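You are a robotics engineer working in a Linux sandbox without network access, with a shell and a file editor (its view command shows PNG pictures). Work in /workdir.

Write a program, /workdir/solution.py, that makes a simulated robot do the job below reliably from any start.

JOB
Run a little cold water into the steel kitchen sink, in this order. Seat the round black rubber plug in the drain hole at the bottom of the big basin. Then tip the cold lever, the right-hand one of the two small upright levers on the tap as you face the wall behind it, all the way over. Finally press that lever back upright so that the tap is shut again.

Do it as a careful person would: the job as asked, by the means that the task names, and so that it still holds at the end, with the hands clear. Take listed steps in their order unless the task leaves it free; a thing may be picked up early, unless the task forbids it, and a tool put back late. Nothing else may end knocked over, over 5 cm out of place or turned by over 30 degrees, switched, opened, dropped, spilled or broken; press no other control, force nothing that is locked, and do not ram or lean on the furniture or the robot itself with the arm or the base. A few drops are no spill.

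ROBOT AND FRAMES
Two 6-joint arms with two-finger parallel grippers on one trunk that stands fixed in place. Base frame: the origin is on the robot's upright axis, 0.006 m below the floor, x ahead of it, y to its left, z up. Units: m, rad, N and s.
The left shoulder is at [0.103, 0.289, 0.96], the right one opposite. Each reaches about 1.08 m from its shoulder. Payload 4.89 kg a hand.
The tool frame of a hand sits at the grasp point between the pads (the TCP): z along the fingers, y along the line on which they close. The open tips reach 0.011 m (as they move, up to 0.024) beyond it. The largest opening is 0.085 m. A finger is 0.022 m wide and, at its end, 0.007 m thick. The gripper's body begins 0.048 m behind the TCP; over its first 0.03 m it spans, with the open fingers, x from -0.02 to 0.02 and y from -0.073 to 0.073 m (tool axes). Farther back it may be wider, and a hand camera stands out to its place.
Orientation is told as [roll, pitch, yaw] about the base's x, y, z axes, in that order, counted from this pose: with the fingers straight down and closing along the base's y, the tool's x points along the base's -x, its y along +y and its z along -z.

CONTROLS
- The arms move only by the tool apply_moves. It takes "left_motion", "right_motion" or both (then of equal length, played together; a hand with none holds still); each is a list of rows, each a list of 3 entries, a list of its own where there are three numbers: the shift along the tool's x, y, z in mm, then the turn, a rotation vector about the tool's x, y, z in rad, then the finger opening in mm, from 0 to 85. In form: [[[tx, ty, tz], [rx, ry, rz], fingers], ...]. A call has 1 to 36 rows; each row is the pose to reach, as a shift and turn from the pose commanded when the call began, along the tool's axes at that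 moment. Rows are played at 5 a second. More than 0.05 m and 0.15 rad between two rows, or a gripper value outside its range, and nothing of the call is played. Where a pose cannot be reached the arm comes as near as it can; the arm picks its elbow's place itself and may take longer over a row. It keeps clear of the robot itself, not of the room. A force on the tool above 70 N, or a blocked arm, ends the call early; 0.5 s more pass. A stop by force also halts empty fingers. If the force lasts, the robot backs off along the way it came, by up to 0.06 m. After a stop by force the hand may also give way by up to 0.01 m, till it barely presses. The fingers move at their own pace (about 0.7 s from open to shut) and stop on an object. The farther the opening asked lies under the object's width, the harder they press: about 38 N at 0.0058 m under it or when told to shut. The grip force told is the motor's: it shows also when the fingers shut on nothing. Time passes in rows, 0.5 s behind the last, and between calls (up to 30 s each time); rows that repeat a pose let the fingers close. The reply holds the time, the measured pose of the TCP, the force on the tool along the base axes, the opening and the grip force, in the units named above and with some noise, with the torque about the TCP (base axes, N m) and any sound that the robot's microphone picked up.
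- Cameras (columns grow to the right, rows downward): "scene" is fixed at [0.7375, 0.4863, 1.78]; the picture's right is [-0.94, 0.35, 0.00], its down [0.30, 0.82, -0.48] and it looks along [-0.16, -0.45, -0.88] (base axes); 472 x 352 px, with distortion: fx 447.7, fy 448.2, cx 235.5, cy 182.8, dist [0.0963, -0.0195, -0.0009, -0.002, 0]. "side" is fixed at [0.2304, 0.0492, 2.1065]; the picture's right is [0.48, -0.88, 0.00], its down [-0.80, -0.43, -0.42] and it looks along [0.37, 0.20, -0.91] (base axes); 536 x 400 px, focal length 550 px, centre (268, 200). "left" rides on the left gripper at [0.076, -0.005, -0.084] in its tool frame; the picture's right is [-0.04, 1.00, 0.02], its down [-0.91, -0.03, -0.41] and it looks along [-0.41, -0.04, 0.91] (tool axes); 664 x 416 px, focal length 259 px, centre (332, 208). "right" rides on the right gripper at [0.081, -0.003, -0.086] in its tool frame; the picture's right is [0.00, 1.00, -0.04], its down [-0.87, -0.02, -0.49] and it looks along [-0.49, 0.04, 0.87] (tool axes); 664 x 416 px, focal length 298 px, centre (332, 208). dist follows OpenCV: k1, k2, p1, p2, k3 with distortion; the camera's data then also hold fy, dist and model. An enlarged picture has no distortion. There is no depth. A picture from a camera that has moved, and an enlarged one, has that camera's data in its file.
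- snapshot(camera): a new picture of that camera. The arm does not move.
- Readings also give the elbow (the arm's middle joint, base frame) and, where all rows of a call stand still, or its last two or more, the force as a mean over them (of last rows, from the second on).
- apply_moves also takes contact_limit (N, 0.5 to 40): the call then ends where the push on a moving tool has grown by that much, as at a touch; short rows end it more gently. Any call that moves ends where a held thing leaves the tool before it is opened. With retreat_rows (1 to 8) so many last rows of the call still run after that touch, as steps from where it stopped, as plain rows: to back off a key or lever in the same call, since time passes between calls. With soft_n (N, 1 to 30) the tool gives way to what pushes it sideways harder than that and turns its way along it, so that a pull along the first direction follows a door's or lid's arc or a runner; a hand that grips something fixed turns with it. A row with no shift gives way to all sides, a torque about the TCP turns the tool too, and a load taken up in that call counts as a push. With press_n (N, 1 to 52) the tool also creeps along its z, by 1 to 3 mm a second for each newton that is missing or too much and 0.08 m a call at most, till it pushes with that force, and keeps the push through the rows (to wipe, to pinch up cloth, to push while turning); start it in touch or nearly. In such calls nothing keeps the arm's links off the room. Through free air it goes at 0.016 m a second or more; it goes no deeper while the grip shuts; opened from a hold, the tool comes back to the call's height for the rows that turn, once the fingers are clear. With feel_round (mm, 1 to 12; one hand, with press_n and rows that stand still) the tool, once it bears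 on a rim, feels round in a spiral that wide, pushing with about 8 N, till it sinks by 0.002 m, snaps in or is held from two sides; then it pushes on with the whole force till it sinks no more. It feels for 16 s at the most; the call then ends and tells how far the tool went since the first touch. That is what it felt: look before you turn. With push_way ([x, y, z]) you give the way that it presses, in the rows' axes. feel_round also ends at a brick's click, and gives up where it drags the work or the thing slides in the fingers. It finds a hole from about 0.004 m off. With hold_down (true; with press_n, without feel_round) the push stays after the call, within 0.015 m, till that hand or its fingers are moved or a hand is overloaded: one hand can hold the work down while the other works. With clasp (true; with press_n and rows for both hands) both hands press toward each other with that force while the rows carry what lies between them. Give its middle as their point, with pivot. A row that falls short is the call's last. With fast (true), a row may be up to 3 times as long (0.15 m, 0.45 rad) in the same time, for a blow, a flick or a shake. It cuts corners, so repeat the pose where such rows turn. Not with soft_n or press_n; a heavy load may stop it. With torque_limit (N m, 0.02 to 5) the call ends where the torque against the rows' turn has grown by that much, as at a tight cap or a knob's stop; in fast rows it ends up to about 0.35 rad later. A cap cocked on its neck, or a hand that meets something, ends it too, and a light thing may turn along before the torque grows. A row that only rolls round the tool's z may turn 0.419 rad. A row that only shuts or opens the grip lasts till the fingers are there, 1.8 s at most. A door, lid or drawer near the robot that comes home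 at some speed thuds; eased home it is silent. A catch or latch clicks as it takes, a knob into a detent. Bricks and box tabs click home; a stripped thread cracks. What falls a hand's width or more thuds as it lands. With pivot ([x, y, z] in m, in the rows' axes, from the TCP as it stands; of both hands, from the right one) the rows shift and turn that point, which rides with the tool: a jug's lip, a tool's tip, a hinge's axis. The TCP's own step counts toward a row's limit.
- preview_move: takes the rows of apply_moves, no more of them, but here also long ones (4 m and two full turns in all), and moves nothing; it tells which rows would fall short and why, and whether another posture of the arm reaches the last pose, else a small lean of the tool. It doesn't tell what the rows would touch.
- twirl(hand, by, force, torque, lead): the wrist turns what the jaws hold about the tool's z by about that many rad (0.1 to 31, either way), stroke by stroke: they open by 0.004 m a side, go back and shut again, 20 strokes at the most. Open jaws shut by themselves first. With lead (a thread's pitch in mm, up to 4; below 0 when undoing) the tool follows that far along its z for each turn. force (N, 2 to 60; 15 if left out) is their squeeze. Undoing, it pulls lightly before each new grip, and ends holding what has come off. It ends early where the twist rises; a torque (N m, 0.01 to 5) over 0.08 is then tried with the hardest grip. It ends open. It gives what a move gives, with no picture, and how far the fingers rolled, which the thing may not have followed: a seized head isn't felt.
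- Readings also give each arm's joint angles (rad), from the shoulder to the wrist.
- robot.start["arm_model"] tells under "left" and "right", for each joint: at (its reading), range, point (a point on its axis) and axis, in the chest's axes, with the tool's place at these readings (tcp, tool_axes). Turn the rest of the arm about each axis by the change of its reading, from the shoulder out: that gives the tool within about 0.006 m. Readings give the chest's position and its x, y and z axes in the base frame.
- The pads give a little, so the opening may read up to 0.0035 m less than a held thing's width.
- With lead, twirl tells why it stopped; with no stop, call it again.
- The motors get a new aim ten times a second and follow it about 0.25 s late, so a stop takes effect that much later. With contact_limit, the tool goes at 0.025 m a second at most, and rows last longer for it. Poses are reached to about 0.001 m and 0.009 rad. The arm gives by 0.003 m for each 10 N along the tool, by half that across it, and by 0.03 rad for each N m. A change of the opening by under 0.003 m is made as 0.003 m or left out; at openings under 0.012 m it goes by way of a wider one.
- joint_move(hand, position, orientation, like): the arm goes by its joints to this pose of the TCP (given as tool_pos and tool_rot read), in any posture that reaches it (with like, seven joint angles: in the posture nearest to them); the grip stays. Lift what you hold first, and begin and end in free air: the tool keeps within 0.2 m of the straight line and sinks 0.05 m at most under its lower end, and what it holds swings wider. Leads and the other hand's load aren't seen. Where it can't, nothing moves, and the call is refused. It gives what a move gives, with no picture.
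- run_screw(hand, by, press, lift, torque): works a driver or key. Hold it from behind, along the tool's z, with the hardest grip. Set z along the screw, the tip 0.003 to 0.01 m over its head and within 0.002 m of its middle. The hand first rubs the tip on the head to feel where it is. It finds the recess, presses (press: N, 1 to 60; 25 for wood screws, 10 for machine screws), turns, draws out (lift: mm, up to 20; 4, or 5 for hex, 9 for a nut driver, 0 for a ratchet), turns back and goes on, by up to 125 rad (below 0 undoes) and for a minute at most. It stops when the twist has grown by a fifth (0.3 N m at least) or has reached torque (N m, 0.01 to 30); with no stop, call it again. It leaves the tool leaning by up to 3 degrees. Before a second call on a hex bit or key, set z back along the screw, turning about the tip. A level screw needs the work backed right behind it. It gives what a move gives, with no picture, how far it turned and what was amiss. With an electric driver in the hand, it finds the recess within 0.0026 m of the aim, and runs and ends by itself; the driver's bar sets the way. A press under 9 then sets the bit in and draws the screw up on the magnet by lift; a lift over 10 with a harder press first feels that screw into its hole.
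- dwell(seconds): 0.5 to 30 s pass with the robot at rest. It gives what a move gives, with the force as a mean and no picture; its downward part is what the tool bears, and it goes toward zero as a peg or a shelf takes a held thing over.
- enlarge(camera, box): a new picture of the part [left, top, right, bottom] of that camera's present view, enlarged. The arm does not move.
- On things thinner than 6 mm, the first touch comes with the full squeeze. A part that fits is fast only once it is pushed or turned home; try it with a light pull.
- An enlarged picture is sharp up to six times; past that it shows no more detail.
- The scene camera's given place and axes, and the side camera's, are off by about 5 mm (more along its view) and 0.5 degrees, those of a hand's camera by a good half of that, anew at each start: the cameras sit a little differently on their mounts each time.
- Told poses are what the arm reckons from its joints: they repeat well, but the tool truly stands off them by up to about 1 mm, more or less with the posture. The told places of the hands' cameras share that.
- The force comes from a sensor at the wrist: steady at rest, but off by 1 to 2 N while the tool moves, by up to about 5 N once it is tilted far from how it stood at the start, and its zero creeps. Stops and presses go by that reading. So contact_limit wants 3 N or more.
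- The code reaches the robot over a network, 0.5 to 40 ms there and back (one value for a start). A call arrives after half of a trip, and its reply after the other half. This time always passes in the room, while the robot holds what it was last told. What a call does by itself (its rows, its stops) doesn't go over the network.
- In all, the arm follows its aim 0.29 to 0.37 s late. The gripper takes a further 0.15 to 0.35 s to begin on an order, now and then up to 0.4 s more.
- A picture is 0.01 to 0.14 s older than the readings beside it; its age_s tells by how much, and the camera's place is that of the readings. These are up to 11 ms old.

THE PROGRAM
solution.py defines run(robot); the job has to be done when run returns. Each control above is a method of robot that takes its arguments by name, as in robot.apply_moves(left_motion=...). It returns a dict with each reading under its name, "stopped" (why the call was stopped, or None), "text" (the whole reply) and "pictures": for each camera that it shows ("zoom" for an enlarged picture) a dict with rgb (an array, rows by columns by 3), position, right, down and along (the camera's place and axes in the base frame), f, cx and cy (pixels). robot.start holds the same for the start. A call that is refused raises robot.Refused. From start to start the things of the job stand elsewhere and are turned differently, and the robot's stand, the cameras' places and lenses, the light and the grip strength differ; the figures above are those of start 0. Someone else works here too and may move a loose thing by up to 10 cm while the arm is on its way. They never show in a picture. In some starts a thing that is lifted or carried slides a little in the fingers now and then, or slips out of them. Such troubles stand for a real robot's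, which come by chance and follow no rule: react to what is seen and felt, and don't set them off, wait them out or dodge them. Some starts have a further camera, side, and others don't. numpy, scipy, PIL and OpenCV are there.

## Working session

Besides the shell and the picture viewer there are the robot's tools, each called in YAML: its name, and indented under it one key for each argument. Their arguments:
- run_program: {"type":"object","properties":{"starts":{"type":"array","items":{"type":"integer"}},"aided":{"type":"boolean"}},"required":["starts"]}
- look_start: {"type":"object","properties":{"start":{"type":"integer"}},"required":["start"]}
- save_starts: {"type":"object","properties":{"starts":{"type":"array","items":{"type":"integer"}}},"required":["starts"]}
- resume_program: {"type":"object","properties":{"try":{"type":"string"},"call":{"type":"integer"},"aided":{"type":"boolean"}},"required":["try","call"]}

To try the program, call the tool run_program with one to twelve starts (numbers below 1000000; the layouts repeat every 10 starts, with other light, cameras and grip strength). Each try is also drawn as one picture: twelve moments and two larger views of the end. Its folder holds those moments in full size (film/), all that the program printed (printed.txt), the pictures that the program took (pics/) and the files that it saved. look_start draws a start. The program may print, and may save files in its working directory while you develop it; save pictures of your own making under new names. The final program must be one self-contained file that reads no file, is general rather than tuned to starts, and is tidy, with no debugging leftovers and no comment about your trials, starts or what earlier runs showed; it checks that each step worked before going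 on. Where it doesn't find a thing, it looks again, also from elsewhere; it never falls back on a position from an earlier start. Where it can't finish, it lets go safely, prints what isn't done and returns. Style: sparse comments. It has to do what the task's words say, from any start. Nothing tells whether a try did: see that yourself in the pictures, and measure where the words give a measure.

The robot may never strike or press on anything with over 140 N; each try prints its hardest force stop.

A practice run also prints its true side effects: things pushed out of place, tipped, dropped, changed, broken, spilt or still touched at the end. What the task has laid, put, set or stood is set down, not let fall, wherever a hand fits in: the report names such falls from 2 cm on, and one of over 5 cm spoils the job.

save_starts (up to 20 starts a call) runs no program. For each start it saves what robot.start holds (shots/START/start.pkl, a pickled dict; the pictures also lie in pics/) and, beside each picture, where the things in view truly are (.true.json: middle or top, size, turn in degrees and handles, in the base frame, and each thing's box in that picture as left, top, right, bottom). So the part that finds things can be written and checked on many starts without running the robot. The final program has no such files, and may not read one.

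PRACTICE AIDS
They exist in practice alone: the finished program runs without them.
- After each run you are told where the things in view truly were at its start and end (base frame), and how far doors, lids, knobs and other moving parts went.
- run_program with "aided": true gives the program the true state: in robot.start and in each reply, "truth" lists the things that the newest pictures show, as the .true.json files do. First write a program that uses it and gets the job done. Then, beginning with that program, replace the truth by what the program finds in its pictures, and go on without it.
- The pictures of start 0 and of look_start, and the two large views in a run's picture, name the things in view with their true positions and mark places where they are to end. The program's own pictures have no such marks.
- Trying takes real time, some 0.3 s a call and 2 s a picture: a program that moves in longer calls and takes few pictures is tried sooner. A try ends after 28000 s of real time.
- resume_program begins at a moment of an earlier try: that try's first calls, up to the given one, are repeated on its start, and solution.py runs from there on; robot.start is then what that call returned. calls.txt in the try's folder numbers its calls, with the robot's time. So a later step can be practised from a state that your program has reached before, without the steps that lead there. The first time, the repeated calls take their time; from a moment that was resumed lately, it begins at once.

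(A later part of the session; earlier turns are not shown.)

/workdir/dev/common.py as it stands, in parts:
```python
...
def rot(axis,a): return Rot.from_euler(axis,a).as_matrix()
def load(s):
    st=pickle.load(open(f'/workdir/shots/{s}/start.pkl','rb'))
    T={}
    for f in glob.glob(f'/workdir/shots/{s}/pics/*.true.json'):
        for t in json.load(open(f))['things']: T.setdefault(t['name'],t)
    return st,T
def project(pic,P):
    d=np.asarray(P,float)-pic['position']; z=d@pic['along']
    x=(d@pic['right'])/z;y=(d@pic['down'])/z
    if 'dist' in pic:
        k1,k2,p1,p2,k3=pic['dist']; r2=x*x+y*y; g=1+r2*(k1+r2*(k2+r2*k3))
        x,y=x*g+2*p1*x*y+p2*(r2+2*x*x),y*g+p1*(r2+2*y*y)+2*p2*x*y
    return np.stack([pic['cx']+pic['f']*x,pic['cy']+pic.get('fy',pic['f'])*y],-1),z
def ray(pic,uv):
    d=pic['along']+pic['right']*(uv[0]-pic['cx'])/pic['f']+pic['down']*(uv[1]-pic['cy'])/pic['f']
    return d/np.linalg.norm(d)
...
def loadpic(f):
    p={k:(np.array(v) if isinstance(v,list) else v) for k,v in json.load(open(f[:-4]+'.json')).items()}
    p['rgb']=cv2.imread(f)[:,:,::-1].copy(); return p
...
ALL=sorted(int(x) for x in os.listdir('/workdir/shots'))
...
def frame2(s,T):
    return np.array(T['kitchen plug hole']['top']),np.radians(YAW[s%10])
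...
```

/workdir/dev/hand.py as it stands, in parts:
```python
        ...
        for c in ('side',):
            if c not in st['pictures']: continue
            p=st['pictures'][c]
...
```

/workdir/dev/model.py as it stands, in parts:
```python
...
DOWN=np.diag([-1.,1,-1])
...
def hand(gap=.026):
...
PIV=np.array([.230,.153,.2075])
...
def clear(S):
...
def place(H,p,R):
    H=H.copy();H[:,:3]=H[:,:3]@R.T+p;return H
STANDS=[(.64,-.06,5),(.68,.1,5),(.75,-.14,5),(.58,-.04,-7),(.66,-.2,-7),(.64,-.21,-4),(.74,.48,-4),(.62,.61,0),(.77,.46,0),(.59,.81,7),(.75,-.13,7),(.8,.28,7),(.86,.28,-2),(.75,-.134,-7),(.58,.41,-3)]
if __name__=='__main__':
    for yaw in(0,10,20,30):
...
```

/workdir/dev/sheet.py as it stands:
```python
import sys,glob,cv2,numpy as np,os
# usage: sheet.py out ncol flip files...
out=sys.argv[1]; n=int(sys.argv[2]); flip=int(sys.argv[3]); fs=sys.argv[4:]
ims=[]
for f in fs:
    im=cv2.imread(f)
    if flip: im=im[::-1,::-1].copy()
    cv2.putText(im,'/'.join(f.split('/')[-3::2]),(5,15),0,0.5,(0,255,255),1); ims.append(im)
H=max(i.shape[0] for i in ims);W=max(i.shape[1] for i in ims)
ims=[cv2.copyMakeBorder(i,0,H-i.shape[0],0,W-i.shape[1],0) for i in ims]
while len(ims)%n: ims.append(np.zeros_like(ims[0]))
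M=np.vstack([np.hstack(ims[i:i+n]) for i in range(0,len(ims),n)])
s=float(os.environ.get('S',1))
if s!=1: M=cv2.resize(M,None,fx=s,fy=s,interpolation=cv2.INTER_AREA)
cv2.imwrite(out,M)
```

run_program:
  starts: [10]
  aided: true

```text
start 10: the program ran to its end; ended at 42 s after 64 calls; force stops 0; side effects: none; picture: runs/011_start10/film.png
truly, at the start (base frame, m): sink plug middle [0.546, 0.19, 0.89], turned 160.0 degrees; kitchen plug hole top [0.64, -0.055, 0.743], turned -85.0 degrees; cold tap lever middle [0.858, 0.085, 0.953], turned to 0.0 degrees (shut 0.0, open 75.0); kitchen tap spout middle [0.819, 0.071, 1.123], turned to 0.0 degrees (shut -35.0, open 20.0); dish brush middle [0.898, -0.198, 1.025], turned -86.0 degrees; back plate knob middle [0.349, 0.445, 0.856], turned to 0.0 degrees (shut 0.0, open 210.0); front plate knob middle [0.342, 0.524, 0.856], turned to 0.0 degrees (shut 0.0, open 210.0)
truly, at the end (base frame, m): sink plug middle [0.546, 0.19, 0.89], turned 160.0 degrees; kitchen plug hole top [0.64, -0.055, 0.743], turned -85.0 degrees; cold tap lever middle [0.858, 0.085, 0.953], turned to 0.0 degrees (shut 0.0, open 75.0); kitchen tap spout middle [0.819, 0.071, 1.123], turned to 0.0 degrees (shut -35.0, open 20.0); hot tap lever middle [0.853, 0.15, 0.953], turned to 0.0 degrees (shut 0.0, open 75.0); dish brush middle [0.898, -0.198, 1.025], turned -86.0 degrees; dish cloth middle [0.931, 0.115, 0.907], its own corners [[0.852, 0.193, 0.899], [0.882, 0.021, 0.897], [0.99, 0.032, 0.914], [0.972, 0.211, 0.915]], 55% lying open; sponge middle [0.914, -0.088, 0.92]
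truly, parts that move: cold tap lever turns from 0 (shut) to 75 (open) degrees: 0 at the start, 0 to 75 on the way, 0 at the end; kitchen tap spout turns from -35 (shut) to 20 (open) degrees: 0 at the start, 0 to 0 on the way, 0 at the end; back plate knob turns from 0 (shut) to 210 (open) degrees: 0 at the start, 0 to 0 on the way, 0 at the end; front plate knob turns from 0 (shut) to 210 (open) degrees: 0 at the start, 0 to 0 on the way, 0 at the end; hot tap lever turns from 0 (shut) to 75 (open) degrees: 0 at the start, 0 to 0 on the way, 0 at the end
0.832, 0.076, 0.973]] 0.0
go [0.8034 0.0821 0.9735] -> [0.8026 0.0805 0.9735] F [ 2.5 -4.   3.5] open 0.0293 None 18.3
   TRUTH 59.8 [[0.828, 0.076, 0.966]] 0.0
go [0.8006 0.0817 0.9678] -> [0.8005 0.082  0.9686] F [-0.4 -3.3  4.3] open 0.0293 None 19.6
   TRUTH 68.6 [[0.826, 0.076, 0.96]] 0.0
go [0.7994 0.0815 0.9641] -> [0.7991 0.0818 0.9646] F [ 0.7 -2.5  5.9] open 0.0293 None 20.6
   TRUTH 75.0 [[0.825, 0.076, 0.957]] 0.0
go [0.7987 0.0812 0.9603] -> [0.7988 0.0819 0.9641] F [-0.1 -2.2 11.7] open 0.0304 None 21.7
   TRUTH 75.0 [[0.825, 0.076, 0.957]] 0.0
go [0.7983 0.081  0.9565] -> [0.7983 0.0821 0.9629] F [-0.3  0.8 21.1] open 0.0323 None 23.6
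   TRUTH 75.0 [[0.825, 0.076, 0.957]] 0.0
   TRUTH 75.0 [[0.825, 0.076, 0.957]] 0.0
   TRUTH 75.0 [[0.825, 0.076, 0.957]] 0.0
go [0.7996 0.0815 0.9647] -> [0.7986 0.0822 0.9637] F [-3.6  3.8 20. ] open 0.0316 None 24.5
go [0.8133 0.0754 0.971 ] -> [0.8148 0.0726 0.9605] F [-1.4 -3.2  1.8] open 0.0288 None 26.7
   TRUTH 75.0 [[0.825, 0.076, 0.957]] 0.0
go [0.814  0.0752 0.9773] -> [0.8141 0.0771 0.9737] F [-1.3 -1.4 -5.1] open 0.0293 None 28.6
   TRUTH 74.0 [[0.825, 0.076, 0.957]] 0.0
go [0.8161 0.0752 0.9849] -> [0.8164 0.0762 0.9856] F [-2.   1.7 -5.1] open 0.0293 None 30.0
   TRUTH 59.8 [[0.828, 0.076, 0.966]] 0.0
go [0.8217 0.0794 0.9957] -> [0.8209 0.0779 0.9956] F [-4.  -1.5 -4.5] open 0.0293 None 31.5
   TRUTH 46.8 [[0.832, 0.076, 0.972]] 0.0
go [0.828  0.0798 1.0029] -> [0.8274 0.08   1.0028] F [-4.8 -2.5 -4.4] open 0.0293 None 32.9
   TRUTH 31.8 [[0.838, 0.077, 0.979]] 0.0
go [0.8359 0.0804 1.0083] -> [0.8361 0.0811 1.0086] F [-4.8 -1.3 -4.4] open 0.0295 None 34.4
   TRUTH 15.7 [[0.847, 0.078, 0.983]] 0.0
go [0.8418 0.0808 1.0106] -> [0.8421 0.0812 1.0113] F [-5.1  0.7 -3.6] open 0.0295 None 35.6
   TRUTH 5.4 [[0.853, 0.078, 0.985]] 0.0
go [0.8449 0.0811 1.0114] -> [0.8451 0.0816 1.0123] F [-6.   0.7 -2.1] open 0.0293 None 36.5
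   TRUTH 0.2 [[0.856, 0.078, 0.985]] 0.0
go [0.848  0.0814 1.0119] -> [0.8457 0.0815 1.0123] F [-11.2   3.4  -0.3] open 0.03 None 37.3
   TRUTH -0.0 [[0.856, 0.078, 0.986]] 0.0
go [0.8512 0.0817 1.0121] -> [0.8469 0.0814 1.0133] F [-24.6   2.7   0.8] open 0.0323 None 39.0
   TRUTH -0.0 [[0.856, 0.078, 0.986]] 0.0
go [0.8436 0.0814 0.9969] -> [0.845  0.0819 1.0022] F [-22.7   5.1   9.3] open 0.0316 None 40.9
go [0.7718 0.1006 1.0638] -> [0.7777 0.1    1.0548] F [ 0.2 -1.5 -1.8] open 0.0284 None 42.1
   TRUTH 0.0 [[0.856, 0.078, 0.985]] 0.0
   TRUTH 0.0 [[0.856, 0.078, 0.985]] 0.0
```

```bash
cd /workdir && head -18 runs/011_start10/printed.txt; python3 dev/sheet.py dev/s.png 3 1 $(ls runs/011_start10/pics/*_zoom.png | sed '5d;10d')
```

```text
go [ 0.7574 -0.1315  1.05  ] -> [ 0.7156 -0.1351  1.0777] F [ 1.2 -2.1  2.6] open 0.0853 stopped in row 8 (right hand): the arm was blocked (forearm on something outside); the commanded pose is now the measured one 2.7
go [0.7718 0.1006 1.0638] -> [0.7718 0.1002 1.0639] F [-1.3 -0.6 -0.9] open 0.028 None 6.5
   TRUTH 0.0 [[0.856, 0.078, 0.985]] 0.0
go [0.8436 0.0814 0.9969] -> [0.844  0.0814 0.997 ] F [-1.2 -0.8 -0.9] open 0.028 None 11.4
   TRUTH 0.0 [[0.856, 0.078, 0.985]] 0.0
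   TRUTH 0.0 [[0.856, 0.078, 0.985]] 0.0
go [0.8371 0.0817 0.9937] -> [0.8369 0.0812 0.9952] F [ 2.5 -1.   2.6] open 0.0288 None 12.7
   TRUTH 5.1 [[0.853, 0.078, 0.985]] -0.0
go [0.8293 0.081  0.9924] -> [0.8299 0.0808 0.9937] F [ 2.8 -3.5  3.6] open 0.0293 None 13.9
   TRUTH 13.4 [[0.848, 0.078, 0.984]] -0.0
go [0.8184 0.0799 0.9879] -> [0.8182 0.08   0.9879] F [ 0.9 -2.2  4.1] open 0.0293 None 15.6
   TRUTH 30.0 [[0.839, 0.077, 0.979]] 0.0
go [0.8091 0.079  0.9807] -> [0.809  0.079  0.9798] F [ 2.5 -0.5  3.6] open 0.0293 None 17.0
   TRUTH 45.2 [[0.832, 0.076, 0.973]] 0.0
go [0.8034 0.0821 0.9735] -> [0.8026 0.0805 0.9735] F [ 2.5 -4.   3.5] open 0.0293 None 18.3
   TRUTH 59.8 [[0.828, 0.076, 0.966]] 0.0
go [0.8006 0.0817 0.9678] -> [0.8005 0.082  0.9686] F [-0.4 -3.3  4.3] open 0.0293 None 19.6
   TRUTH 68.6 [[0.826, 0.076, 0.96]] 0.0
```

View /workdir/dev/s.png

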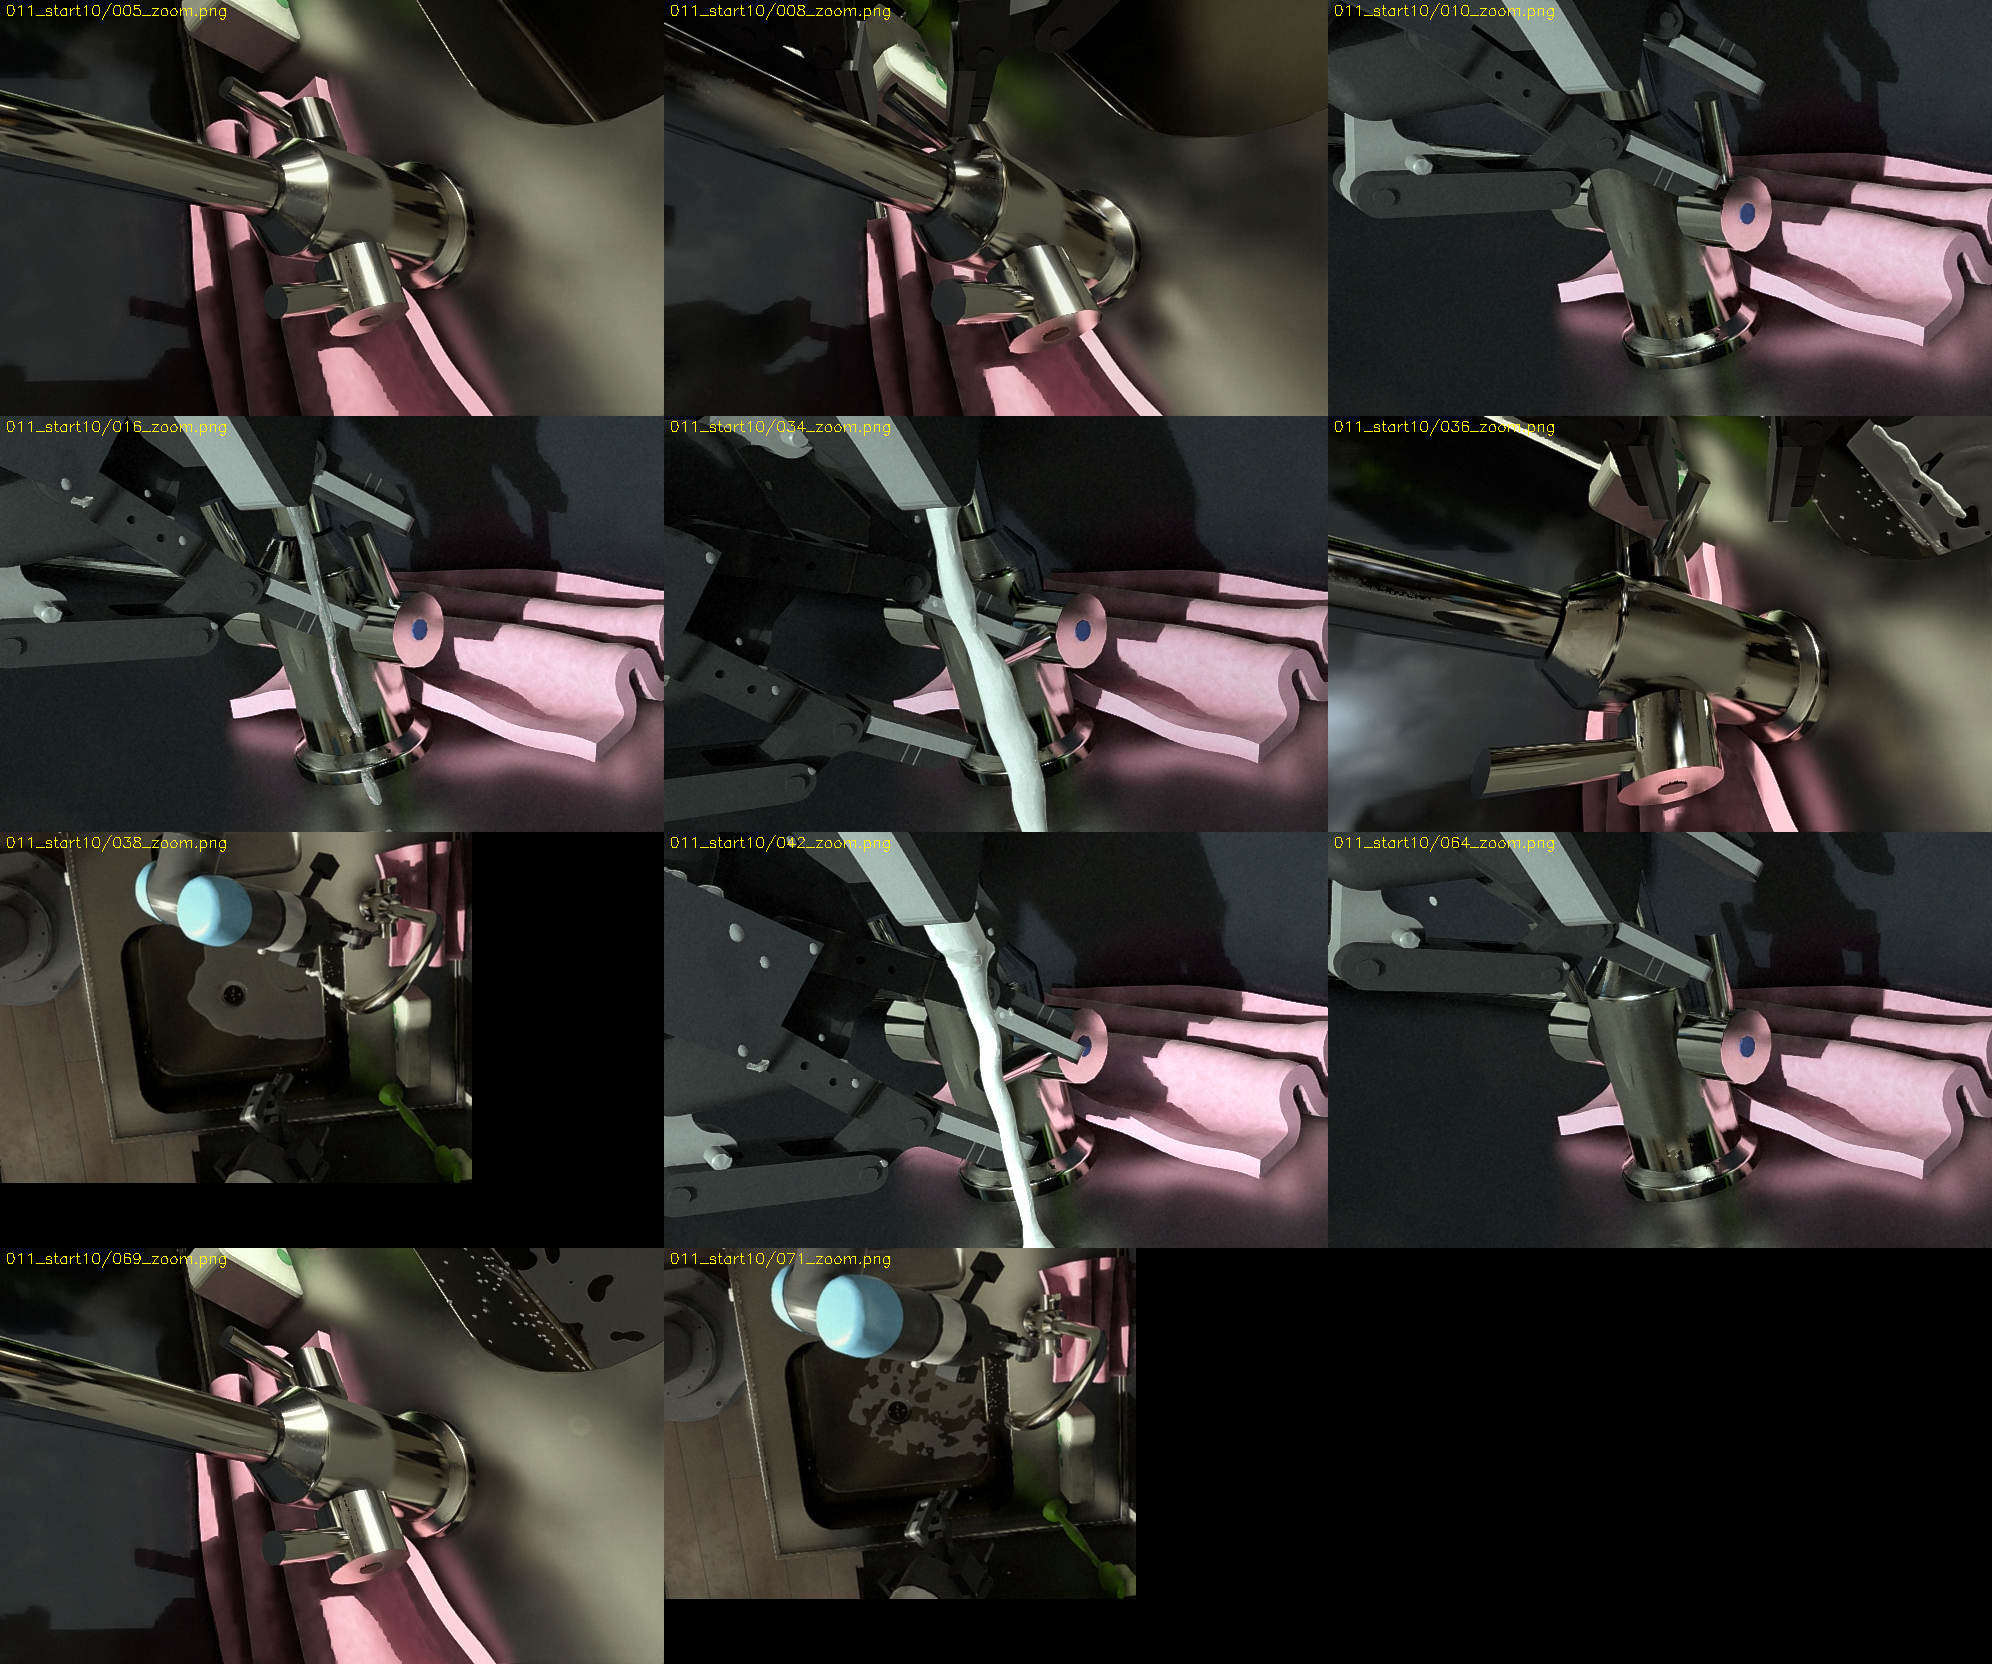

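```bash
cd /workdir/dev && cat > coarse.py <<'E'
from common import *
import time
def stroke(a,b,step):
    a,b=np.array(a,float),np.array(b,float);n=max(2,int(np.linalg.norm(b-a)/step))
    P=a+(b-a)*((np.arange(n)+.5)/n)[:,None]
    return np.hstack([P,np.tile((b-a)/np.linalg.norm(b-a),(n,1))])
def arc(c,r,step,a0=0,a1=2*np.pi):
    n=max(2,int(r*(a1-a0)/step));a=a0+(a1-a0)*(np.arange(n)+.5)/n
    return np.c_[c[0]+r*np.cos(a),c[1]+r*np.sin(a),c[2]+0*a,-np.sin(a),np.cos(a),0*a]
def rrect(c,hu,hv,r,step):
    o=[]
    for k,(a,b) in enumerate([(hu,hv),(hv,hu)]*2):
        e=np.vstack([stroke([a,r-b,0],[a,b-r,0],step),arc([a-r,b-r,0],r,step,0,np.pi/2)]);Q=rot('z',k*np.pi/2)
        o.append(np.hstack([e[:,:3]@Q.T+c,e[:,3:]@Q.T]))
    return np.vstack(o)
st=.004
M=np.vstack([rrect([0,0,0],.176,.16,.05,st),rrect([.0095,.256,0],.116,.04,.028,st),stroke([-.233,-.2,0],[-.233,.6,0],st*2),stroke([-.233,-.2,0],[.3,-.2,0],st*2)]+[stroke([u,.32,0],[u,.45,0],st) for u in(.146,.05,-.045,-.14)])
def edgefield(im,sig,floor=0.02):
    g=np.log(cv2.GaussianBlur(im.astype(np.float32),(0,0),sig)+12)
    gx=cv2.Sobel(g,-1,1,0)/8*sig;gy=cv2.Sobel(g,-1,0,1)/8*sig
    a=(gx*gx-gy*gy).mean(2);b=(2*gx*gy).mean(2);m=(gx*gx+gy*gy).mean(2)+floor**2
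    return np.dstack([a/m,b/m])
def coarse(pics):
    res=.004;x=np.arange(0.1,1.5,res);y=np.arange(-1,1.7,res)
    G=np.stack(np.broadcast_arrays(x[None,:],y[:,None],.9),-1);F=0
    for p in pics:
        uv,z=project(p,G);H,W=p['rgb'].shape[:2]
        d=G-p['position'];ok=(z>.5*np.linalg.norm(d,axis=-1))&(uv>1).all(-1)&(uv<[W-1,H-1]).all(-1)
        if 'dist' in p: ok&=z>.65*np.linalg.norm(d,axis=-1)
        im=cv2.remap(p['rgb'],(uv-.5).astype(np.float32),None,cv2.INTER_LINEAR,borderMode=cv2.BORDER_REPLICATE)
        F=F+edgefield(im,1.0,.04)*ok[...,None]
    F=cv2.GaussianBlur(F,(0,0),1.5)-cv2.GaussianBlur(F,(0,0),8)
    best=[]
    for yaw in np.radians(np.arange(-30,31,2)):
        Q=rot('z',yaw);P=M[:,:3]@Q.T;t=M[:,3:]@Q.T
        ij=np.round(P[:,:2]/res).astype(int);lo=ij.min(0);ij-=lo
        K=np.zeros((ij[:,1].max()+1,ij[:,0].max()+1,2),np.float32)
        np.add.at(K,(ij[:,1],ij[:,0]),np.c_[t[:,1]**2-t[:,0]**2,-2*t[:,0]*t[:,1]]/len(M))
        best.append(sum(cv2.filter2D(F[...,k],-1,K[...,k],anchor=tuple(int(v) for v in -lo),borderType=cv2.BORDER_CONSTANT) for k in (0,1)))
    S=np.array(best);k,i,j=np.unravel_index(S.argmax(),S.shape);top=S.max()
    S[:,max(0,i-10):i+10,max(0,j-10):j+10]=0
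    return x[j],y[i],-30+2*k,top,S.max()
if __name__=='__main__':
    R=[]
    for s in ALL:
        S,T=load(s);h,th=frame2(s,T);t=time.time()
        x,y,yaw,a,b=coarse([p for c,p in S['pictures'].items() if c!='side'])
        R.append([s,x-h[0],y-h[1],yaw-np.degrees(th),a,b,a/b,time.time()-t])
    R=np.array(R);np.set_printoptions(suppress=True,precision=3,linewidth=150)
    print(R.min(0),R.max(0),R.std(0),sep='\n');print(R[np.argsort(R[:,6])[:8]])
E
python3 coarse.py
```

```text
[ 0.    -0.011 -0.01  -1.55   0.373  0.207  1.573  0.507]
[216.      0.011   0.008   1.25    0.943   0.586   2.498   0.66 ]
[51.632  0.004  0.003  0.683  0.103  0.05   0.171  0.026]
[[17.     0.003  0.     0.25   0.512  0.326  1.573  0.599]
 [58.     0.002 -0.002  0.95   0.923  0.586  1.576  0.566]
 [18.     0.01   0.006  0.95   0.417  0.262  1.587  0.596]
 [89.    -0.001 -0.002  0.55   0.505  0.313  1.612  0.569]
 [65.     0.007  0.004 -1.55   0.479  0.295  1.623  0.529]
 [48.    -0.01  -0.005 -1.05   0.651  0.391  1.664  0.621]
 [77.    -0.005 -0.004  0.25   0.69   0.412  1.676  0.577]
 [31.    -0.005 -0.001  0.6    0.743  0.44   1.689  0.596]]
```

```bash
cd /workdir/dev && cat > stream.py <<'E'
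from model import *
st,T=load(10);h,th=frame2(10,T);S=rot('z',th);piv=np.array(T['cold tap lever']['pivot'])
def U(n,x,y): return loadpic(f'../runs/011_start10/pics/{n}_zoom.png'),np.array([664-(x%664)-.5,416-(y%416)-.5])
for name,obs in (('full',[U('034',940,512),U('034',1028,828),U('036',1470,420),U('036',1595,468)]),('thin',[U('016',302,512),U('016',356,732),U('036',1470,420)])):
    A=[];b=[]
    for p,uv in obs:
        d=ray(p,uv)@S;o=(p['position']-piv)@S;n=np.array([-d[1],d[0]]);n/=np.linalg.norm(n);A.append(n);b.append(n@o[:2])
    x=np.linalg.lstsq(np.array(A),np.array(b),rcond=None)[0];print(name,x,np.array(A)@x-b)
for yaw in(20,25,30,35,40):
  for tilt in(45,50,55):
    for roll in (0,15):
        R=rot('z',-np.radians(yaw))@rot('y',-np.radians(tilt))@rot('z',-np.pi/2+np.radians(roll))@DOWN
        o=[];w=[]
        for al in(0,15,40,80):
            tip=PIV+[-.045*np.sin(np.radians(al)),-.0405,.045*np.cos(np.radians(al))]
            p=tip+R[:,2]*(.01-.023)+R[:,1]*(.011 if al==0 else -.011)
            H=place(hand(),p,R);o.append(clear(H)['tap'])
            w.append(float((np.linalg.norm(H[:,:2]-(PIV[:2]+[-.09,-.099]),axis=1)-H[:,3])[H[:,2]<PIV[2]+.17].min().round(3)))
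        print(yaw,tilt,roll,o,'water',w,R[:,1].round(2))
E
python3 stream.py
```

```text
full [-0.0358869  -0.02919398] [ 0.00041072 -0.00038391 -0.00122206  0.00122992]
thin [-0.03161852 -0.03402415] [ 1.09611192e-03 -1.09824512e-03 -7.15094744e-06]
20 45 0 [0.009, 0.015, 0.027, 0.041] water [0.022, 0.024, 0.031, 0.041] [ 0.66 -0.24  0.71]
20 45 15 [-0.006, 0.011, 0.018, 0.038] water [0.023, 0.022, 0.026, 0.034] [0.73 0.01 0.68]
20 50 0 [0.009, 0.016, 0.03, 0.043] water [0.022, 0.028, 0.037, 0.047] [ 0.6  -0.22  0.77]
20 50 15 [-0.004, 0.012, 0.026, 0.04] water [0.025, 0.025, 0.031, 0.041] [0.67 0.03 0.74]
20 55 0 [0.009, 0.018, 0.032, 0.044] water [0.023, 0.032, 0.042, 0.051] [ 0.54 -0.2   0.82]
20 55 15 [-0.003, 0.014, 0.03, 0.041] water [0.027, 0.029, 0.037, 0.047] [0.61 0.05 0.79]
25 45 0 [0.008, 0.013, 0.026, 0.039] water [0.027, 0.032, 0.039, 0.048] [ 0.64 -0.3   0.71]
25 45 15 [-0.008, 0.009, 0.023, 0.037] water [0.03, 0.029, 0.033, 0.041] [ 0.73 -0.05  0.68]
25 50 0 [0.008, 0.014, 0.028, 0.041] water [0.028, 0.036, 0.044, 0.052] [ 0.58 -0.27  0.77]
25 50 15 [-0.006, 0.01, 0.025, 0.038] water [0.032, 0.033, 0.038, 0.047] [ 0.67 -0.03  0.74]
25 55 0 [0.008, 0.016, 0.03, 0.042] water [0.031, 0.04, 0.049, 0.052] [ 0.52 -0.24  0.82]
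25 55 15 [-0.004, 0.012, 0.027, 0.039] water [0.035, 0.037, 0.044, 0.053] [0.61 0.   0.79]
30 45 0 [0.006, 0.012, 0.025, 0.038] water [0.033, 0.04, 0.046, 0.054] [ 0.61 -0.35  0.71]
30 45 15 [-0.01, 0.007, 0.021, 0.035] water [0.037, 0.036, 0.04, 0.047] [ 0.72 -0.12  0.68]
30 50 0 [0.006, 0.013, 0.026, 0.04] water [0.035, 0.044, 0.051, 0.054] [ 0.56 -0.32  0.77]
30 50 15 [-0.009, 0.008, 0.023, 0.036] water [0.04, 0.04, 0.045, 0.053] [ 0.67 -0.09  0.74]
30 55 0 [0.006, 0.014, 0.028, 0.041] water [0.039, 0.049, 0.056, 0.054] [ 0.5  -0.29  0.82]
30 55 15 [-0.007, 0.01, 0.025, 0.037] water [0.043, 0.045, 0.051, 0.06] [ 0.61 -0.05  0.79]
35 45 0 [0.004, 0.011, 0.023, 0.036] water [0.039, 0.048, 0.053, 0.055] [ 0.58 -0.41  0.71]
35 45 15 [-0.012, 0.005, 0.019, 0.033] water [0.044, 0.043, 0.046, 0.053] [ 0.71 -0.18  0.68]
35 50 0 [0.004, 0.011, 0.025, 0.038] water [0.043, 0.052, 0.058, 0.056] [ 0.53 -0.37  0.77]
35 50 15 [-0.011, 0.006, 0.021, 0.034] water [0.047, 0.048, 0.052, 0.06] [ 0.66 -0.14  0.74]
35 55 0 [0.004, 0.012, 0.026, 0.039] water [0.046, 0.057, 0.063, 0.056] [ 0.47 -0.33  0.82]
35 55 15 [-0.009, 0.007, 0.023, 0.035] water [0.05, 0.053, 0.058, 0.062] [ 0.6  -0.11  0.79]
40 45 0 [0.001, 0.01, 0.022, 0.035] water [0.046, 0.055, 0.06, 0.056] [ 0.54 -0.45  0.71]
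40 45 15 [-0.014, 0.003, 0.017, 0.031] water [0.05, 0.05, 0.053, 0.059] [ 0.69 -0.24  0.68]
40 50 0 [0.002, 0.01, 0.023, 0.037] water [0.05, 0.06, 0.065, 0.057] [ 0.49 -0.41  0.77]
40 50 15 [-0.013, 0.004, 0.019, 0.032] water [0.053, 0.055, 0.059, 0.063] [ 0.64 -0.2   0.74]
40 55 0 [0.002, 0.01, 0.024, 0.037] water [0.054, 0.065, 0.065, 0.058] [ 0.44 -0.37  0.82]
40 55 15 [-0.011, 0.005, 0.02, 0.033] water [0.057, 0.06, 0.065, 0.064] [ 0.59 -0.16  0.79]
```

```bash
cd /workdir && cat > dev/lib1.py <<'E'
import pickle
import numpy as np
import cv2
from scipy.spatial.transform import Rotation as Rot

DOWN = np.diag([-1.0, 1.0, -1.0])
UP = np.array([0, 0, 1.0])
LOG = open('log.txt', 'w')
def log(*a): print(*a, file=LOG, flush=True)
def rot(axis, a): return Rot.from_euler(axis, a).as_matrix()
def unit(v): return v / np.linalg.norm(v)
def attitude(heading=0.0, lean=0.0, roll=0.0): return rot('z', heading) @ rot('y', -lean) @ rot('z', roll) @ DOWN

class Arm:
    def __init__(self, robot, side):
        self.robot, self.side = robot, side
        self.last = robot.start
        self.grip = min(0.085, self.opening)
        self.aim, self.aim_axes = self.pos, self.axes
    @property
    def pos(self): return np.array(self.last[self.side + '_tool_pos'], float)
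    @property
    def axes(self): return Rot.from_euler('xyz', self.last[self.side + '_tool_rot']).as_matrix() @ DOWN
    @property
    def force(self): return np.array(self.last[self.side + '_contact_force'], float)
    @property
    def opening(self): return self.last[self.side + '_opening']
    def row(self, p, R):
        return [(1000 * (p - self.aim) @ self.aim_axes).tolist(), Rot.from_matrix(self.aim_axes.T @ R).as_rotvec().tolist(), 1000 * self.grip]
    def follow(self, poses, step=0.04, **kw):
        p, R, path = self.aim, self.aim_axes, []
        for q, Q in poses:
            w = Rot.from_matrix(R.T @ Q).as_rotvec()
            n = int(max(1, np.ceil(np.linalg.norm(q - p) / step), np.ceil(np.linalg.norm(w) / 0.13)))
            path += [(p + t * (q - p), R @ Rot.from_rotvec(t * w).as_matrix()) for t in np.arange(1, n + 1) / n]
            p, R = q, Q
        for i in range(0, len(path), 36):
            part = path[i:i + 36]
            self.last = self.robot.apply_moves(**{self.side + '_motion': [self.row(*x) for x in part]}, **kw)
            self.aim, self.aim_axes = part[-1]
            if self.last['stopped']:
                self.aim, self.aim_axes = self.pos, self.axes
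                break
        extra = [l for l in self.last['text'].split('\n') if not l.startswith(('left', 'right', 'chest', 'time', 'stopped'))]
        log(self.side, np.round(p, 4), 'err', np.round(1000 * (self.pos - p), 1), 'F', self.force, 'open', self.opening, self.last['stopped'], self.last['time_s'], extra)
        return self.last['stopped']
    def go(self, p, R=None, **kw):
        return self.follow([(np.array(p, float), self.aim_axes if R is None else R)], **kw)
    def fingers(self, g):
        self.grip = g
        return self.go(self.aim)

def truth(r, T=None):
    T = {} if T is None else T
    for t in r.get('truth') or []: T[t['name']] = t
    return T

def project(pic, P):
    d = np.asarray(P, float) - pic['position']
    z = d @ pic['along']
    return np.stack([pic['cx'] + pic['f'] * (d @ pic['right']) / z, pic['cy'] + pic.get('fy', pic['f']) * (d @ pic['down']) / z], -1), z
E
cat dev/lib1.py - > solution.py <<'E'

def run(robot):
    T = truth(robot.start)
    hole = np.array(T['kitchen plug hole']['top']); piv = np.array(T['cold tap lever']['pivot'])
    th = np.arctan2(*(piv - hole)[[1, 0]]) - np.arctan2(0.153, 0.2299)
    S = rot('z', th)
    W = lambda *p: hole + S @ np.array(p, float)
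    L = Arm(robot, 'left'); Rr = Arm(robot, 'right')
    p0 = robot.start['pictures']['left']
    mount = {k: (p0[k] - (L.pos if k == 'position' else 0)) @ L.axes for k in ('position', 'right', 'down', 'along')}
    keep = []
    def plug():
        p = np.array(T['sink plug']['centre']); p[2] = T['sink plug']['foot_top_z'][0]
        return p
    def look(tag, P=None, half=None):
        if P is None:
            r = robot.snapshot(camera='left'); pic = r['pictures']['left']
        else:
            cam = dict(p0, **{k: L.axes @ v + (L.pos if k == 'position' else 0) for k, v in mount.items()})
            uv, z = project(cam, P)
            h = np.clip(cam['f'] * half / z / 208, 1 / 6, 1) * np.array([332, 208])
            uv = np.clip(uv, h, [664, 416] - h)
            r = robot.enlarge(camera='left', box=[int(round(x)) for x in np.r_[uv - h, uv + h]]); pic = r['pictures']['zoom']
        truth(r, T)
        log('   ', tag, 'plug', np.round((plug() - hole) @ S, 3), T['sink plug']['tilt'], 'lever', T['cold tap lever']['now'], 'left_tool_pos' in r)
        keep.append(dict(tag=tag, pic=pic, pos=L.pos, axes=L.axes, T=dict(T), reply={k: v for k, v in r.items() if k.startswith('left')}))
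    def aim_at(P, D, heading, lean):
        R = S @ attitude(heading, lean)
        L.go(P - D * R[:, 2], R)
    q = (Rr.pos - hole) @ S
    Rr.follow([(W(min(q[0], -0.28), q[1], 0.5), DOWN), (W(min(q[0], -0.28), min(q[1], -0.3), 0.5), DOWN)])
    r = robot.preview_move(left_motion=[L.row(W(0, 0, 0.2), DOWN), L.row(W(0.5, 0, 0.2), DOWN)])
    log({k: v for k, v in r.items() if k != 'truth'})
    r = robot.preview_move(left_motion=[L.row(W(-0.1, 0, 0.2), DOWN)])
    log({k: v for k, v in r.items() if k != 'truth'})
    q = (L.pos - hole) @ S
    L.go(W(min(q[0], -0.1), 0.12, 0.37), S @ attitude(0, 0.1))
    L.go(W(-0.08, 0.12, 0.37))
    look('over')
    for D, h, l in ((0.25, 0, 0.45), (0.24, -1.1, 0.4), (0.08, 0, 0.1), (0.2, 1.0, 0.0)):
        aim_at(hole, D, h, l); look('drain', hole, 0.05)
    tray = W(0.01, 0.256, 0.145)
    L.go(W(-0.05, 0.05, 0.25))
    aim_at(tray + S @ [0.02, 0, 0], 0.17, 0, 0.15); look('tray'); look('trayz', tray, 0.14)
    for h, l in ((-0.7, 0.75), (0.15, 0.8)):
        R = S @ attitude(h, l)
        L.go(piv + 0.04 * UP - 0.17 * R[:, 2], R); look('tap', piv, 0.08); look('tapw')
    for D in (0.13, 0.07):
        aim_at(plug(), D, 0, 0.0); look('plug', plug(), 0.05)
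    p = plug()
    L.grip = 0.036
    L.go(p + 0.055 * UP)
    L.go(p + 0.0335 * UP, step=0.004, contact_limit=5)
    L.fingers(0)
    L.go(p + 0.07 * UP)
    look('held', L.pos - 0.025 * UP, 0.045)
    L.follow([(W(-0.02, 0.07, 0.205), L.aim_axes), (W(0, 0, 0.14), L.aim_axes), (W(0, 0, 0.07), L.aim_axes)], step=0.03)
    look('held', L.pos - 0.025 * UP, 0.045)
    if L.opening > 0.01:
        L.go(hole + 0.02 * UP, step=0.003, contact_limit=12)
    L.fingers(0.04)
    L.grip = 0.085
    aim_at(hole, 0.11, 0, 0); look('seated', hole, 0.05)
    L.go(W(0.0, 0, 0.2), S @ attitude(0, 0.1)); look('basin')
    gap = 0.028
    def pose(deg, sign, e=0.009, slack=0.0):
        t = np.clip(deg / 40, 0, 1)
        R = S @ attitude(-np.radians(25 + 7 * t), np.radians(50 + 5 * t), -np.pi / 2)
        M = S @ rot('y', -np.radians(deg))
        tip = piv + M @ [-0.004, -0.0405, 0.045]
        d = M @ unit(np.array([-0.004, -0.008, 0.045]))
        n = sign * R[:, 1]
        E = tip + 0.0042 * unit(n - (n @ d) * d)
        Q = E + e * (R[:, 2] if n @ d > 0 else -d)
        return Q - n * (gap / 2 - slack) - 0.0225 * R[:, 2], R
    p1, R = pose(0, 1, slack=0.004)
    L.grip = gap
    L.go(W(-0.02, 0.1, 0.28))
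    L.go(p1 - 0.12 * R[:, 2] + S @ [-0.1, 0, 0], R)
    L.go(p1 - 0.06 * R[:, 2], R)
    look('lever', piv, 0.06)
    L.go(p1, R, step=0.005, contact_limit=6)
    look('lever', piv, 0.06)
    L.follow([pose(a, 1) for a in range(0, 66, 5)], contact_limit=40)
    L.follow([pose(a, 1) for a in range(68, 100, 2)], contact_limit=10)
    look('lever', piv, 0.06)
    L.follow([pose(80, -1, slack=0.002)], step=0.01)
    look('lever', piv, 0.06)
    L.follow([pose(a, -1) for a in range(75, 9, -5)], contact_limit=40)
    L.follow([pose(a, -1) for a in range(8, -24, -2)], contact_limit=10)
    look('lever', piv, 0.06)
    p2, R = pose(0, -1, slack=0.005)
    L.follow([(p2, R), (p2 - 0.06 * R[:, 2], R)], step=0.01)
    look('lever', piv, 0.06)
    L.go(p1 - 0.12 * R[:, 2] + S @ [-0.1, 0, 0], R)
    L.grip = 0.085
    L.go(W(-0.04, 0, 0.24), S @ attitude(0, 0.2)); look('wet', hole, 0.05)
    pickle.dump(keep, open('keep.pkl', 'wb'))
E
```

```text
(no output)
```

run_program:
  starts: [1,7,18,46]
  aided: true

```text
start 1: the program ran to its end; ended at 78 s after 60 calls; force stops 0; side effects: none; picture: runs/012_start1/film.png
truly, at the start (base frame, m): sink plug middle [0.626, 0.07, 0.904], turned -80.0 degrees; kitchen plug hole top [0.663, -0.2, 0.756], turned -97.0 degrees; cold tap lever middle [0.905, -0.107, 0.967], turned to 0.0 degrees (shut 0.0, open 75.0); back plate knob middle [0.478, 0.348, 0.869], turned to 0.0 degrees (shut 0.0, open 210.0); front plate knob middle [0.487, 0.427, 0.87], turned to 0.0 degrees (shut 0.0, open 210.0); kitchen tap spout middle [0.864, -0.113, 1.136], turned to 0.0 degrees (shut -35.0, open 20.0); hob timer knob middle [0.5, 0.537, 0.87], turned to 0.0 degrees (shut 0.0, open 270.0)
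truly, at the end (base frame, m): sink plug middle [0.663, -0.201, 0.77], turned -80.0 degrees; kitchen plug hole top [0.663, -0.2, 0.756], turned -97.0 degrees; cold tap lever middle [0.905, -0.107, 0.967], turned to -0.0 degrees (shut 0.0, open 75.0); kitchen tap spout middle [0.864, -0.113, 1.136], turned to 0.0 degrees (shut -35.0, open 20.0); sponge middle [0.924, -0.288, 0.934]; hot tap lever middle [0.912, -0.042, 0.967], turned to 0.0 degrees (shut 0.0, open 75.0); microwave door middle [0.606, -0.67, 1.309], turned to 0.0 degrees (shut 0.0, open 96.0); dish brush middle [0.928, -0.402, 1.038], turned -65.0 degrees; dish cloth middle [0.982, -0.092, 0.92], its own corners [[0.92, 0.0, 0.912], [0.915, -0.174, 0.91], [1.023, -0.186, 0.927], [1.041, -0.006, 0.928]], 55% lying open
truly, parts that move: cold tap lever turns from 0 (shut) to 75 (open) degrees: 0 at the start, 0 to 75 on the way, -0 at the end; back plate knob turns from 0 (shut) to 210 (open) degrees: 0 at the start, 0 to 0 on the way, 0 at the end; front plate knob turns from 0 (shut) to 210 (open) degrees: 0 at the start, 0 to 0 on the way, 0 at the end; kitchen tap spout turns from -35 (shut) to 20 (open) degrees: 0 at the start, 0 to 0 on the way, 0 at the end; hob timer knob turns from 0 (shut) to 270 (open) degrees: 0 at the start, 0 to 0 on the way, 0 at the end; hot tap lever turns from 0 (shut) to 75 (open) degrees: 0 at the start, 0 to 0 on the way, 0 at the end; sink cupboard door turns from 0 (shut) to 105 (open) degrees: 0 at the start, 0 to 0 on the way, 0 at the end; microwave door turns from 0 (shut) to 96 (open) degrees: 0 at the start, 0 to 0 on the way, 0 at the end

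start 7: the program ran to its end; ended at 77 s after 60 calls; force stops 0; side effects: none; picture: runs/012_start7/film.png
truly, at the start (base frame, m): sink plug middle [0.917, 0.54, 0.889], turned -83.0 degrees; kitchen plug hole top [0.857, 0.28, 0.742], turned -92.0 degrees; cold tap lever middle [1.091, 0.391, 0.952], turned to 0.0 degrees (shut 0.0, open 75.0); microwave door middle [0.837, -0.193, 1.295], turned to 0.0 degrees (shut 0.0, open 96.0)
truly, at the end (base frame, m): sink plug middle [0.858, 0.281, 0.754], turned -83.0 degrees; kitchen plug hole top [0.857, 0.28, 0.742], turned -92.0 degrees; cold tap lever middle [1.091, 0.391, 0.952], turned to -0.0 degrees (shut 0.0, open 75.0); kitchen tap spout middle [1.051, 0.382, 1.122], turned to 0.0 degrees (shut -35.0, open 20.0); sponge middle [1.124, 0.212, 0.919]; hot tap lever middle [1.094, 0.456, 0.952], turned to 0.0 degrees (shut 0.0, open 75.0); dish brush middle [1.1, 0.107, 1.023], turned -86.0 degrees; dish cloth middle [1.167, 0.412, 0.905], its own corners [[1.098, 0.499, 0.898], [1.106, 0.325, 0.895], [1.215, 0.322, 0.912], [1.22, 0.502, 0.913]], 55% lying open; microwave door middle [0.837, -0.193, 1.295], turned to 0.0 degrees (shut 0.0, open 96.0)
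truly, parts that move: cold tap lever turns from 0 (shut) to 75 (open) degrees: 0 at the start, 0 to 75 on the way, -0 at the end; microwave door turns from 0 (shut) to 96 (open) degrees: 0 at the start, 0 to 0 on the way, 0 at the end; kitchen tap spout turns from -35 (shut) to 20 (open) degrees: 0 at the start, 0 to 0 on the way, 0 at the end; hot tap lever turns from 0 (shut) to 75 (open) degrees: 0 at the start, 0 to 0 on the way, 0 at the end; sink cupboard door turns from 0 (shut) to 105 (open) degrees: 0 at the start, 0 to 0 on the way, 0 at the end

start 18: the program ran to its end; ended at 77 s after 60 calls; force stops 0; side effects: none; picture: runs/012_start18/film.png
truly, at the start (base frame, m): sink plug middle [0.785, 0.111, 0.889], turned -73.0 degrees; kitchen plug hole top [0.75, -0.134, 0.742], turned -97.0 degrees; cold tap lever middle [0.992, -0.042, 0.952], turned to 0.0 degrees (shut 0.0, open 75.0); back plate knob middle [0.569, 0.415, 0.854], turned to 0.0 degrees (shut 0.0, open 210.0); front plate knob middle [0.578, 0.494, 0.855], turned to 0.0 degrees (shut 0.0, open 210.0)
truly, at the end (base frame, m): sink plug middle [0.751, -0.133, 0.755], turned -72.0 degrees; kitchen plug hole top [0.75, -0.134, 0.742], turned -97.0 degrees; cold tap lever middle [0.992, -0.042, 0.952], turned to -0.0 degrees (shut 0.0, open 75.0); kitchen tap spout middle [0.952, -0.048, 1.122], turned to 0.0 degrees (shut -35.0, open 20.0); sponge middle [1.011, -0.223, 0.919]; hot tap lever middle [1.0, 0.022, 0.952], turned to 0.0 degrees (shut 0.0, open 75.0); dish brush middle [1.019, -0.329, 1.023], turned -98.0 degrees; dish cloth middle [1.07, -0.028, 0.905], its own corners [[1.008, 0.064, 0.898], [1.002, -0.11, 0.895], [1.11, -0.122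, 0.913], [1.13, 0.057, 0.914]], 55% lying open
truly, parts that move: cold tap lever turns from 0 (shut) to 75 (open) degrees: 0 at the start, 0 to 75 on the way, -0 at the end; back plate knob turns from 0 (shut) to 210 (open) degrees: 0 at the start, 0 to 0 on the way, 0 at the end; front plate knob turns from 0 (shut) to 210 (open) degrees: 0 at the start, 0 to 0 on the way, 0 at the end; kitchen tap spout turns from -35 (shut) to 20 (open) degrees: 0 at the start, 0 to 0 on the way, 0 at the end; hot tap lever turns from 0 (shut) to 75 (open) degrees: 0 at the start, 0 to 0 on the way, 0 at the end; sink cupboard door turns from 0 (shut) to 105 (open) degrees: 0 at the start, 0 to 0 on the way, 0 at the end

start 46: the program ran to its end; ended at 76 s after 59 calls; force stops 0; side effects: none; picture: runs/012_start46/film.png
truly, at the start (base frame, m): sink plug middle [0.604, 1.076, 0.904], turned 167.0 degrees; kitchen plug hole top [0.588, 0.812, 0.756], turned -83.0 degrees; cold tap lever middle [0.801, 0.958, 0.967], turned to 0.0 degrees (shut 0.0, open 75.0); microwave timer knob middle [0.643, 0.132, 1.275], turned to 0.0 degrees (shut 0.0, open 300.0); microwave power knob middle [0.643, 0.132, 1.35], turned to 180.0 degrees (shut 0.0, open 180.0); microwave door middle [0.642, 0.342, 1.309], turned to 0.0 degrees (shut 0.0, open 96.0)
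truly, at the end (base frame, m): sink plug middle [0.604, 1.076, 0.904], turned 167.0 degrees; kitchen plug hole top [0.588, 0.812, 0.756], turned -83.0 degrees; cold tap lever middle [0.801, 0.958, 0.967], turned to -0.0 degrees (shut 0.0, open 75.0); microwave timer knob middle [0.643, 0.132, 1.275], turned to 0.0 degrees (shut 0.0, open 300.0); kitchen tap spout middle [0.763, 0.944, 1.136], turned to 0.0 degrees (shut -35.0, open 20.0); microwave power knob middle [0.643, 0.132, 1.35], turned to 180.0 degrees (shut 0.0, open 180.0); sponge middle [0.862, 0.787, 0.934]; hot tap lever middle [0.794, 1.023, 0.967], turned to 0.0 degrees (shut 0.0, open 75.0); dish cloth middle [0.873, 0.991, 0.92], its own corners [[0.791, 1.066, 0.912], [0.826, 0.895, 0.91], [0.934, 0.909, 0.927], [0.911, 1.088, 0.928]], 55% lying open; dish brush middle [0.922, 0.711, 1.038], turned -95.0 degrees; microwave door middle [0.642, 0.342, 1.309], turned to 0.0 degrees (shut 0.0, open 96.0)
truly, parts that move: cold tap lever turns from 0 (shut) to 75 (open) degrees: 0 at the start, 0 to 0 on the way, -0 at the end; microwave timer knob turns from 0 (shut) to 300 (open) degrees: 0 at the start, 0 to 0 on the way, 0 at the end; microwave power knob turns from 0 (shut) to 180 (open) degrees: 180 at the start, 180 to 180 on the way, 180 at the end; microwave door turns from 0 (shut) to 96 (open) degrees: 0 at the start, 0 to 0 on the way, 0 at the end; kitchen tap spout turns from -35 (shut) to 20 (open) degrees: 0 at the start, 0 to 0 on the way, 0 at the end; hot tap lever turns from 0 (shut) to 75 (open) degrees: 0 at the start, 0 to 0 on the way, 0 at the end; sink cupboard door turns from 0 (shut) to 105 (open) degrees: 0 at the start, 0 to 0 on the way, 0 at the end
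```

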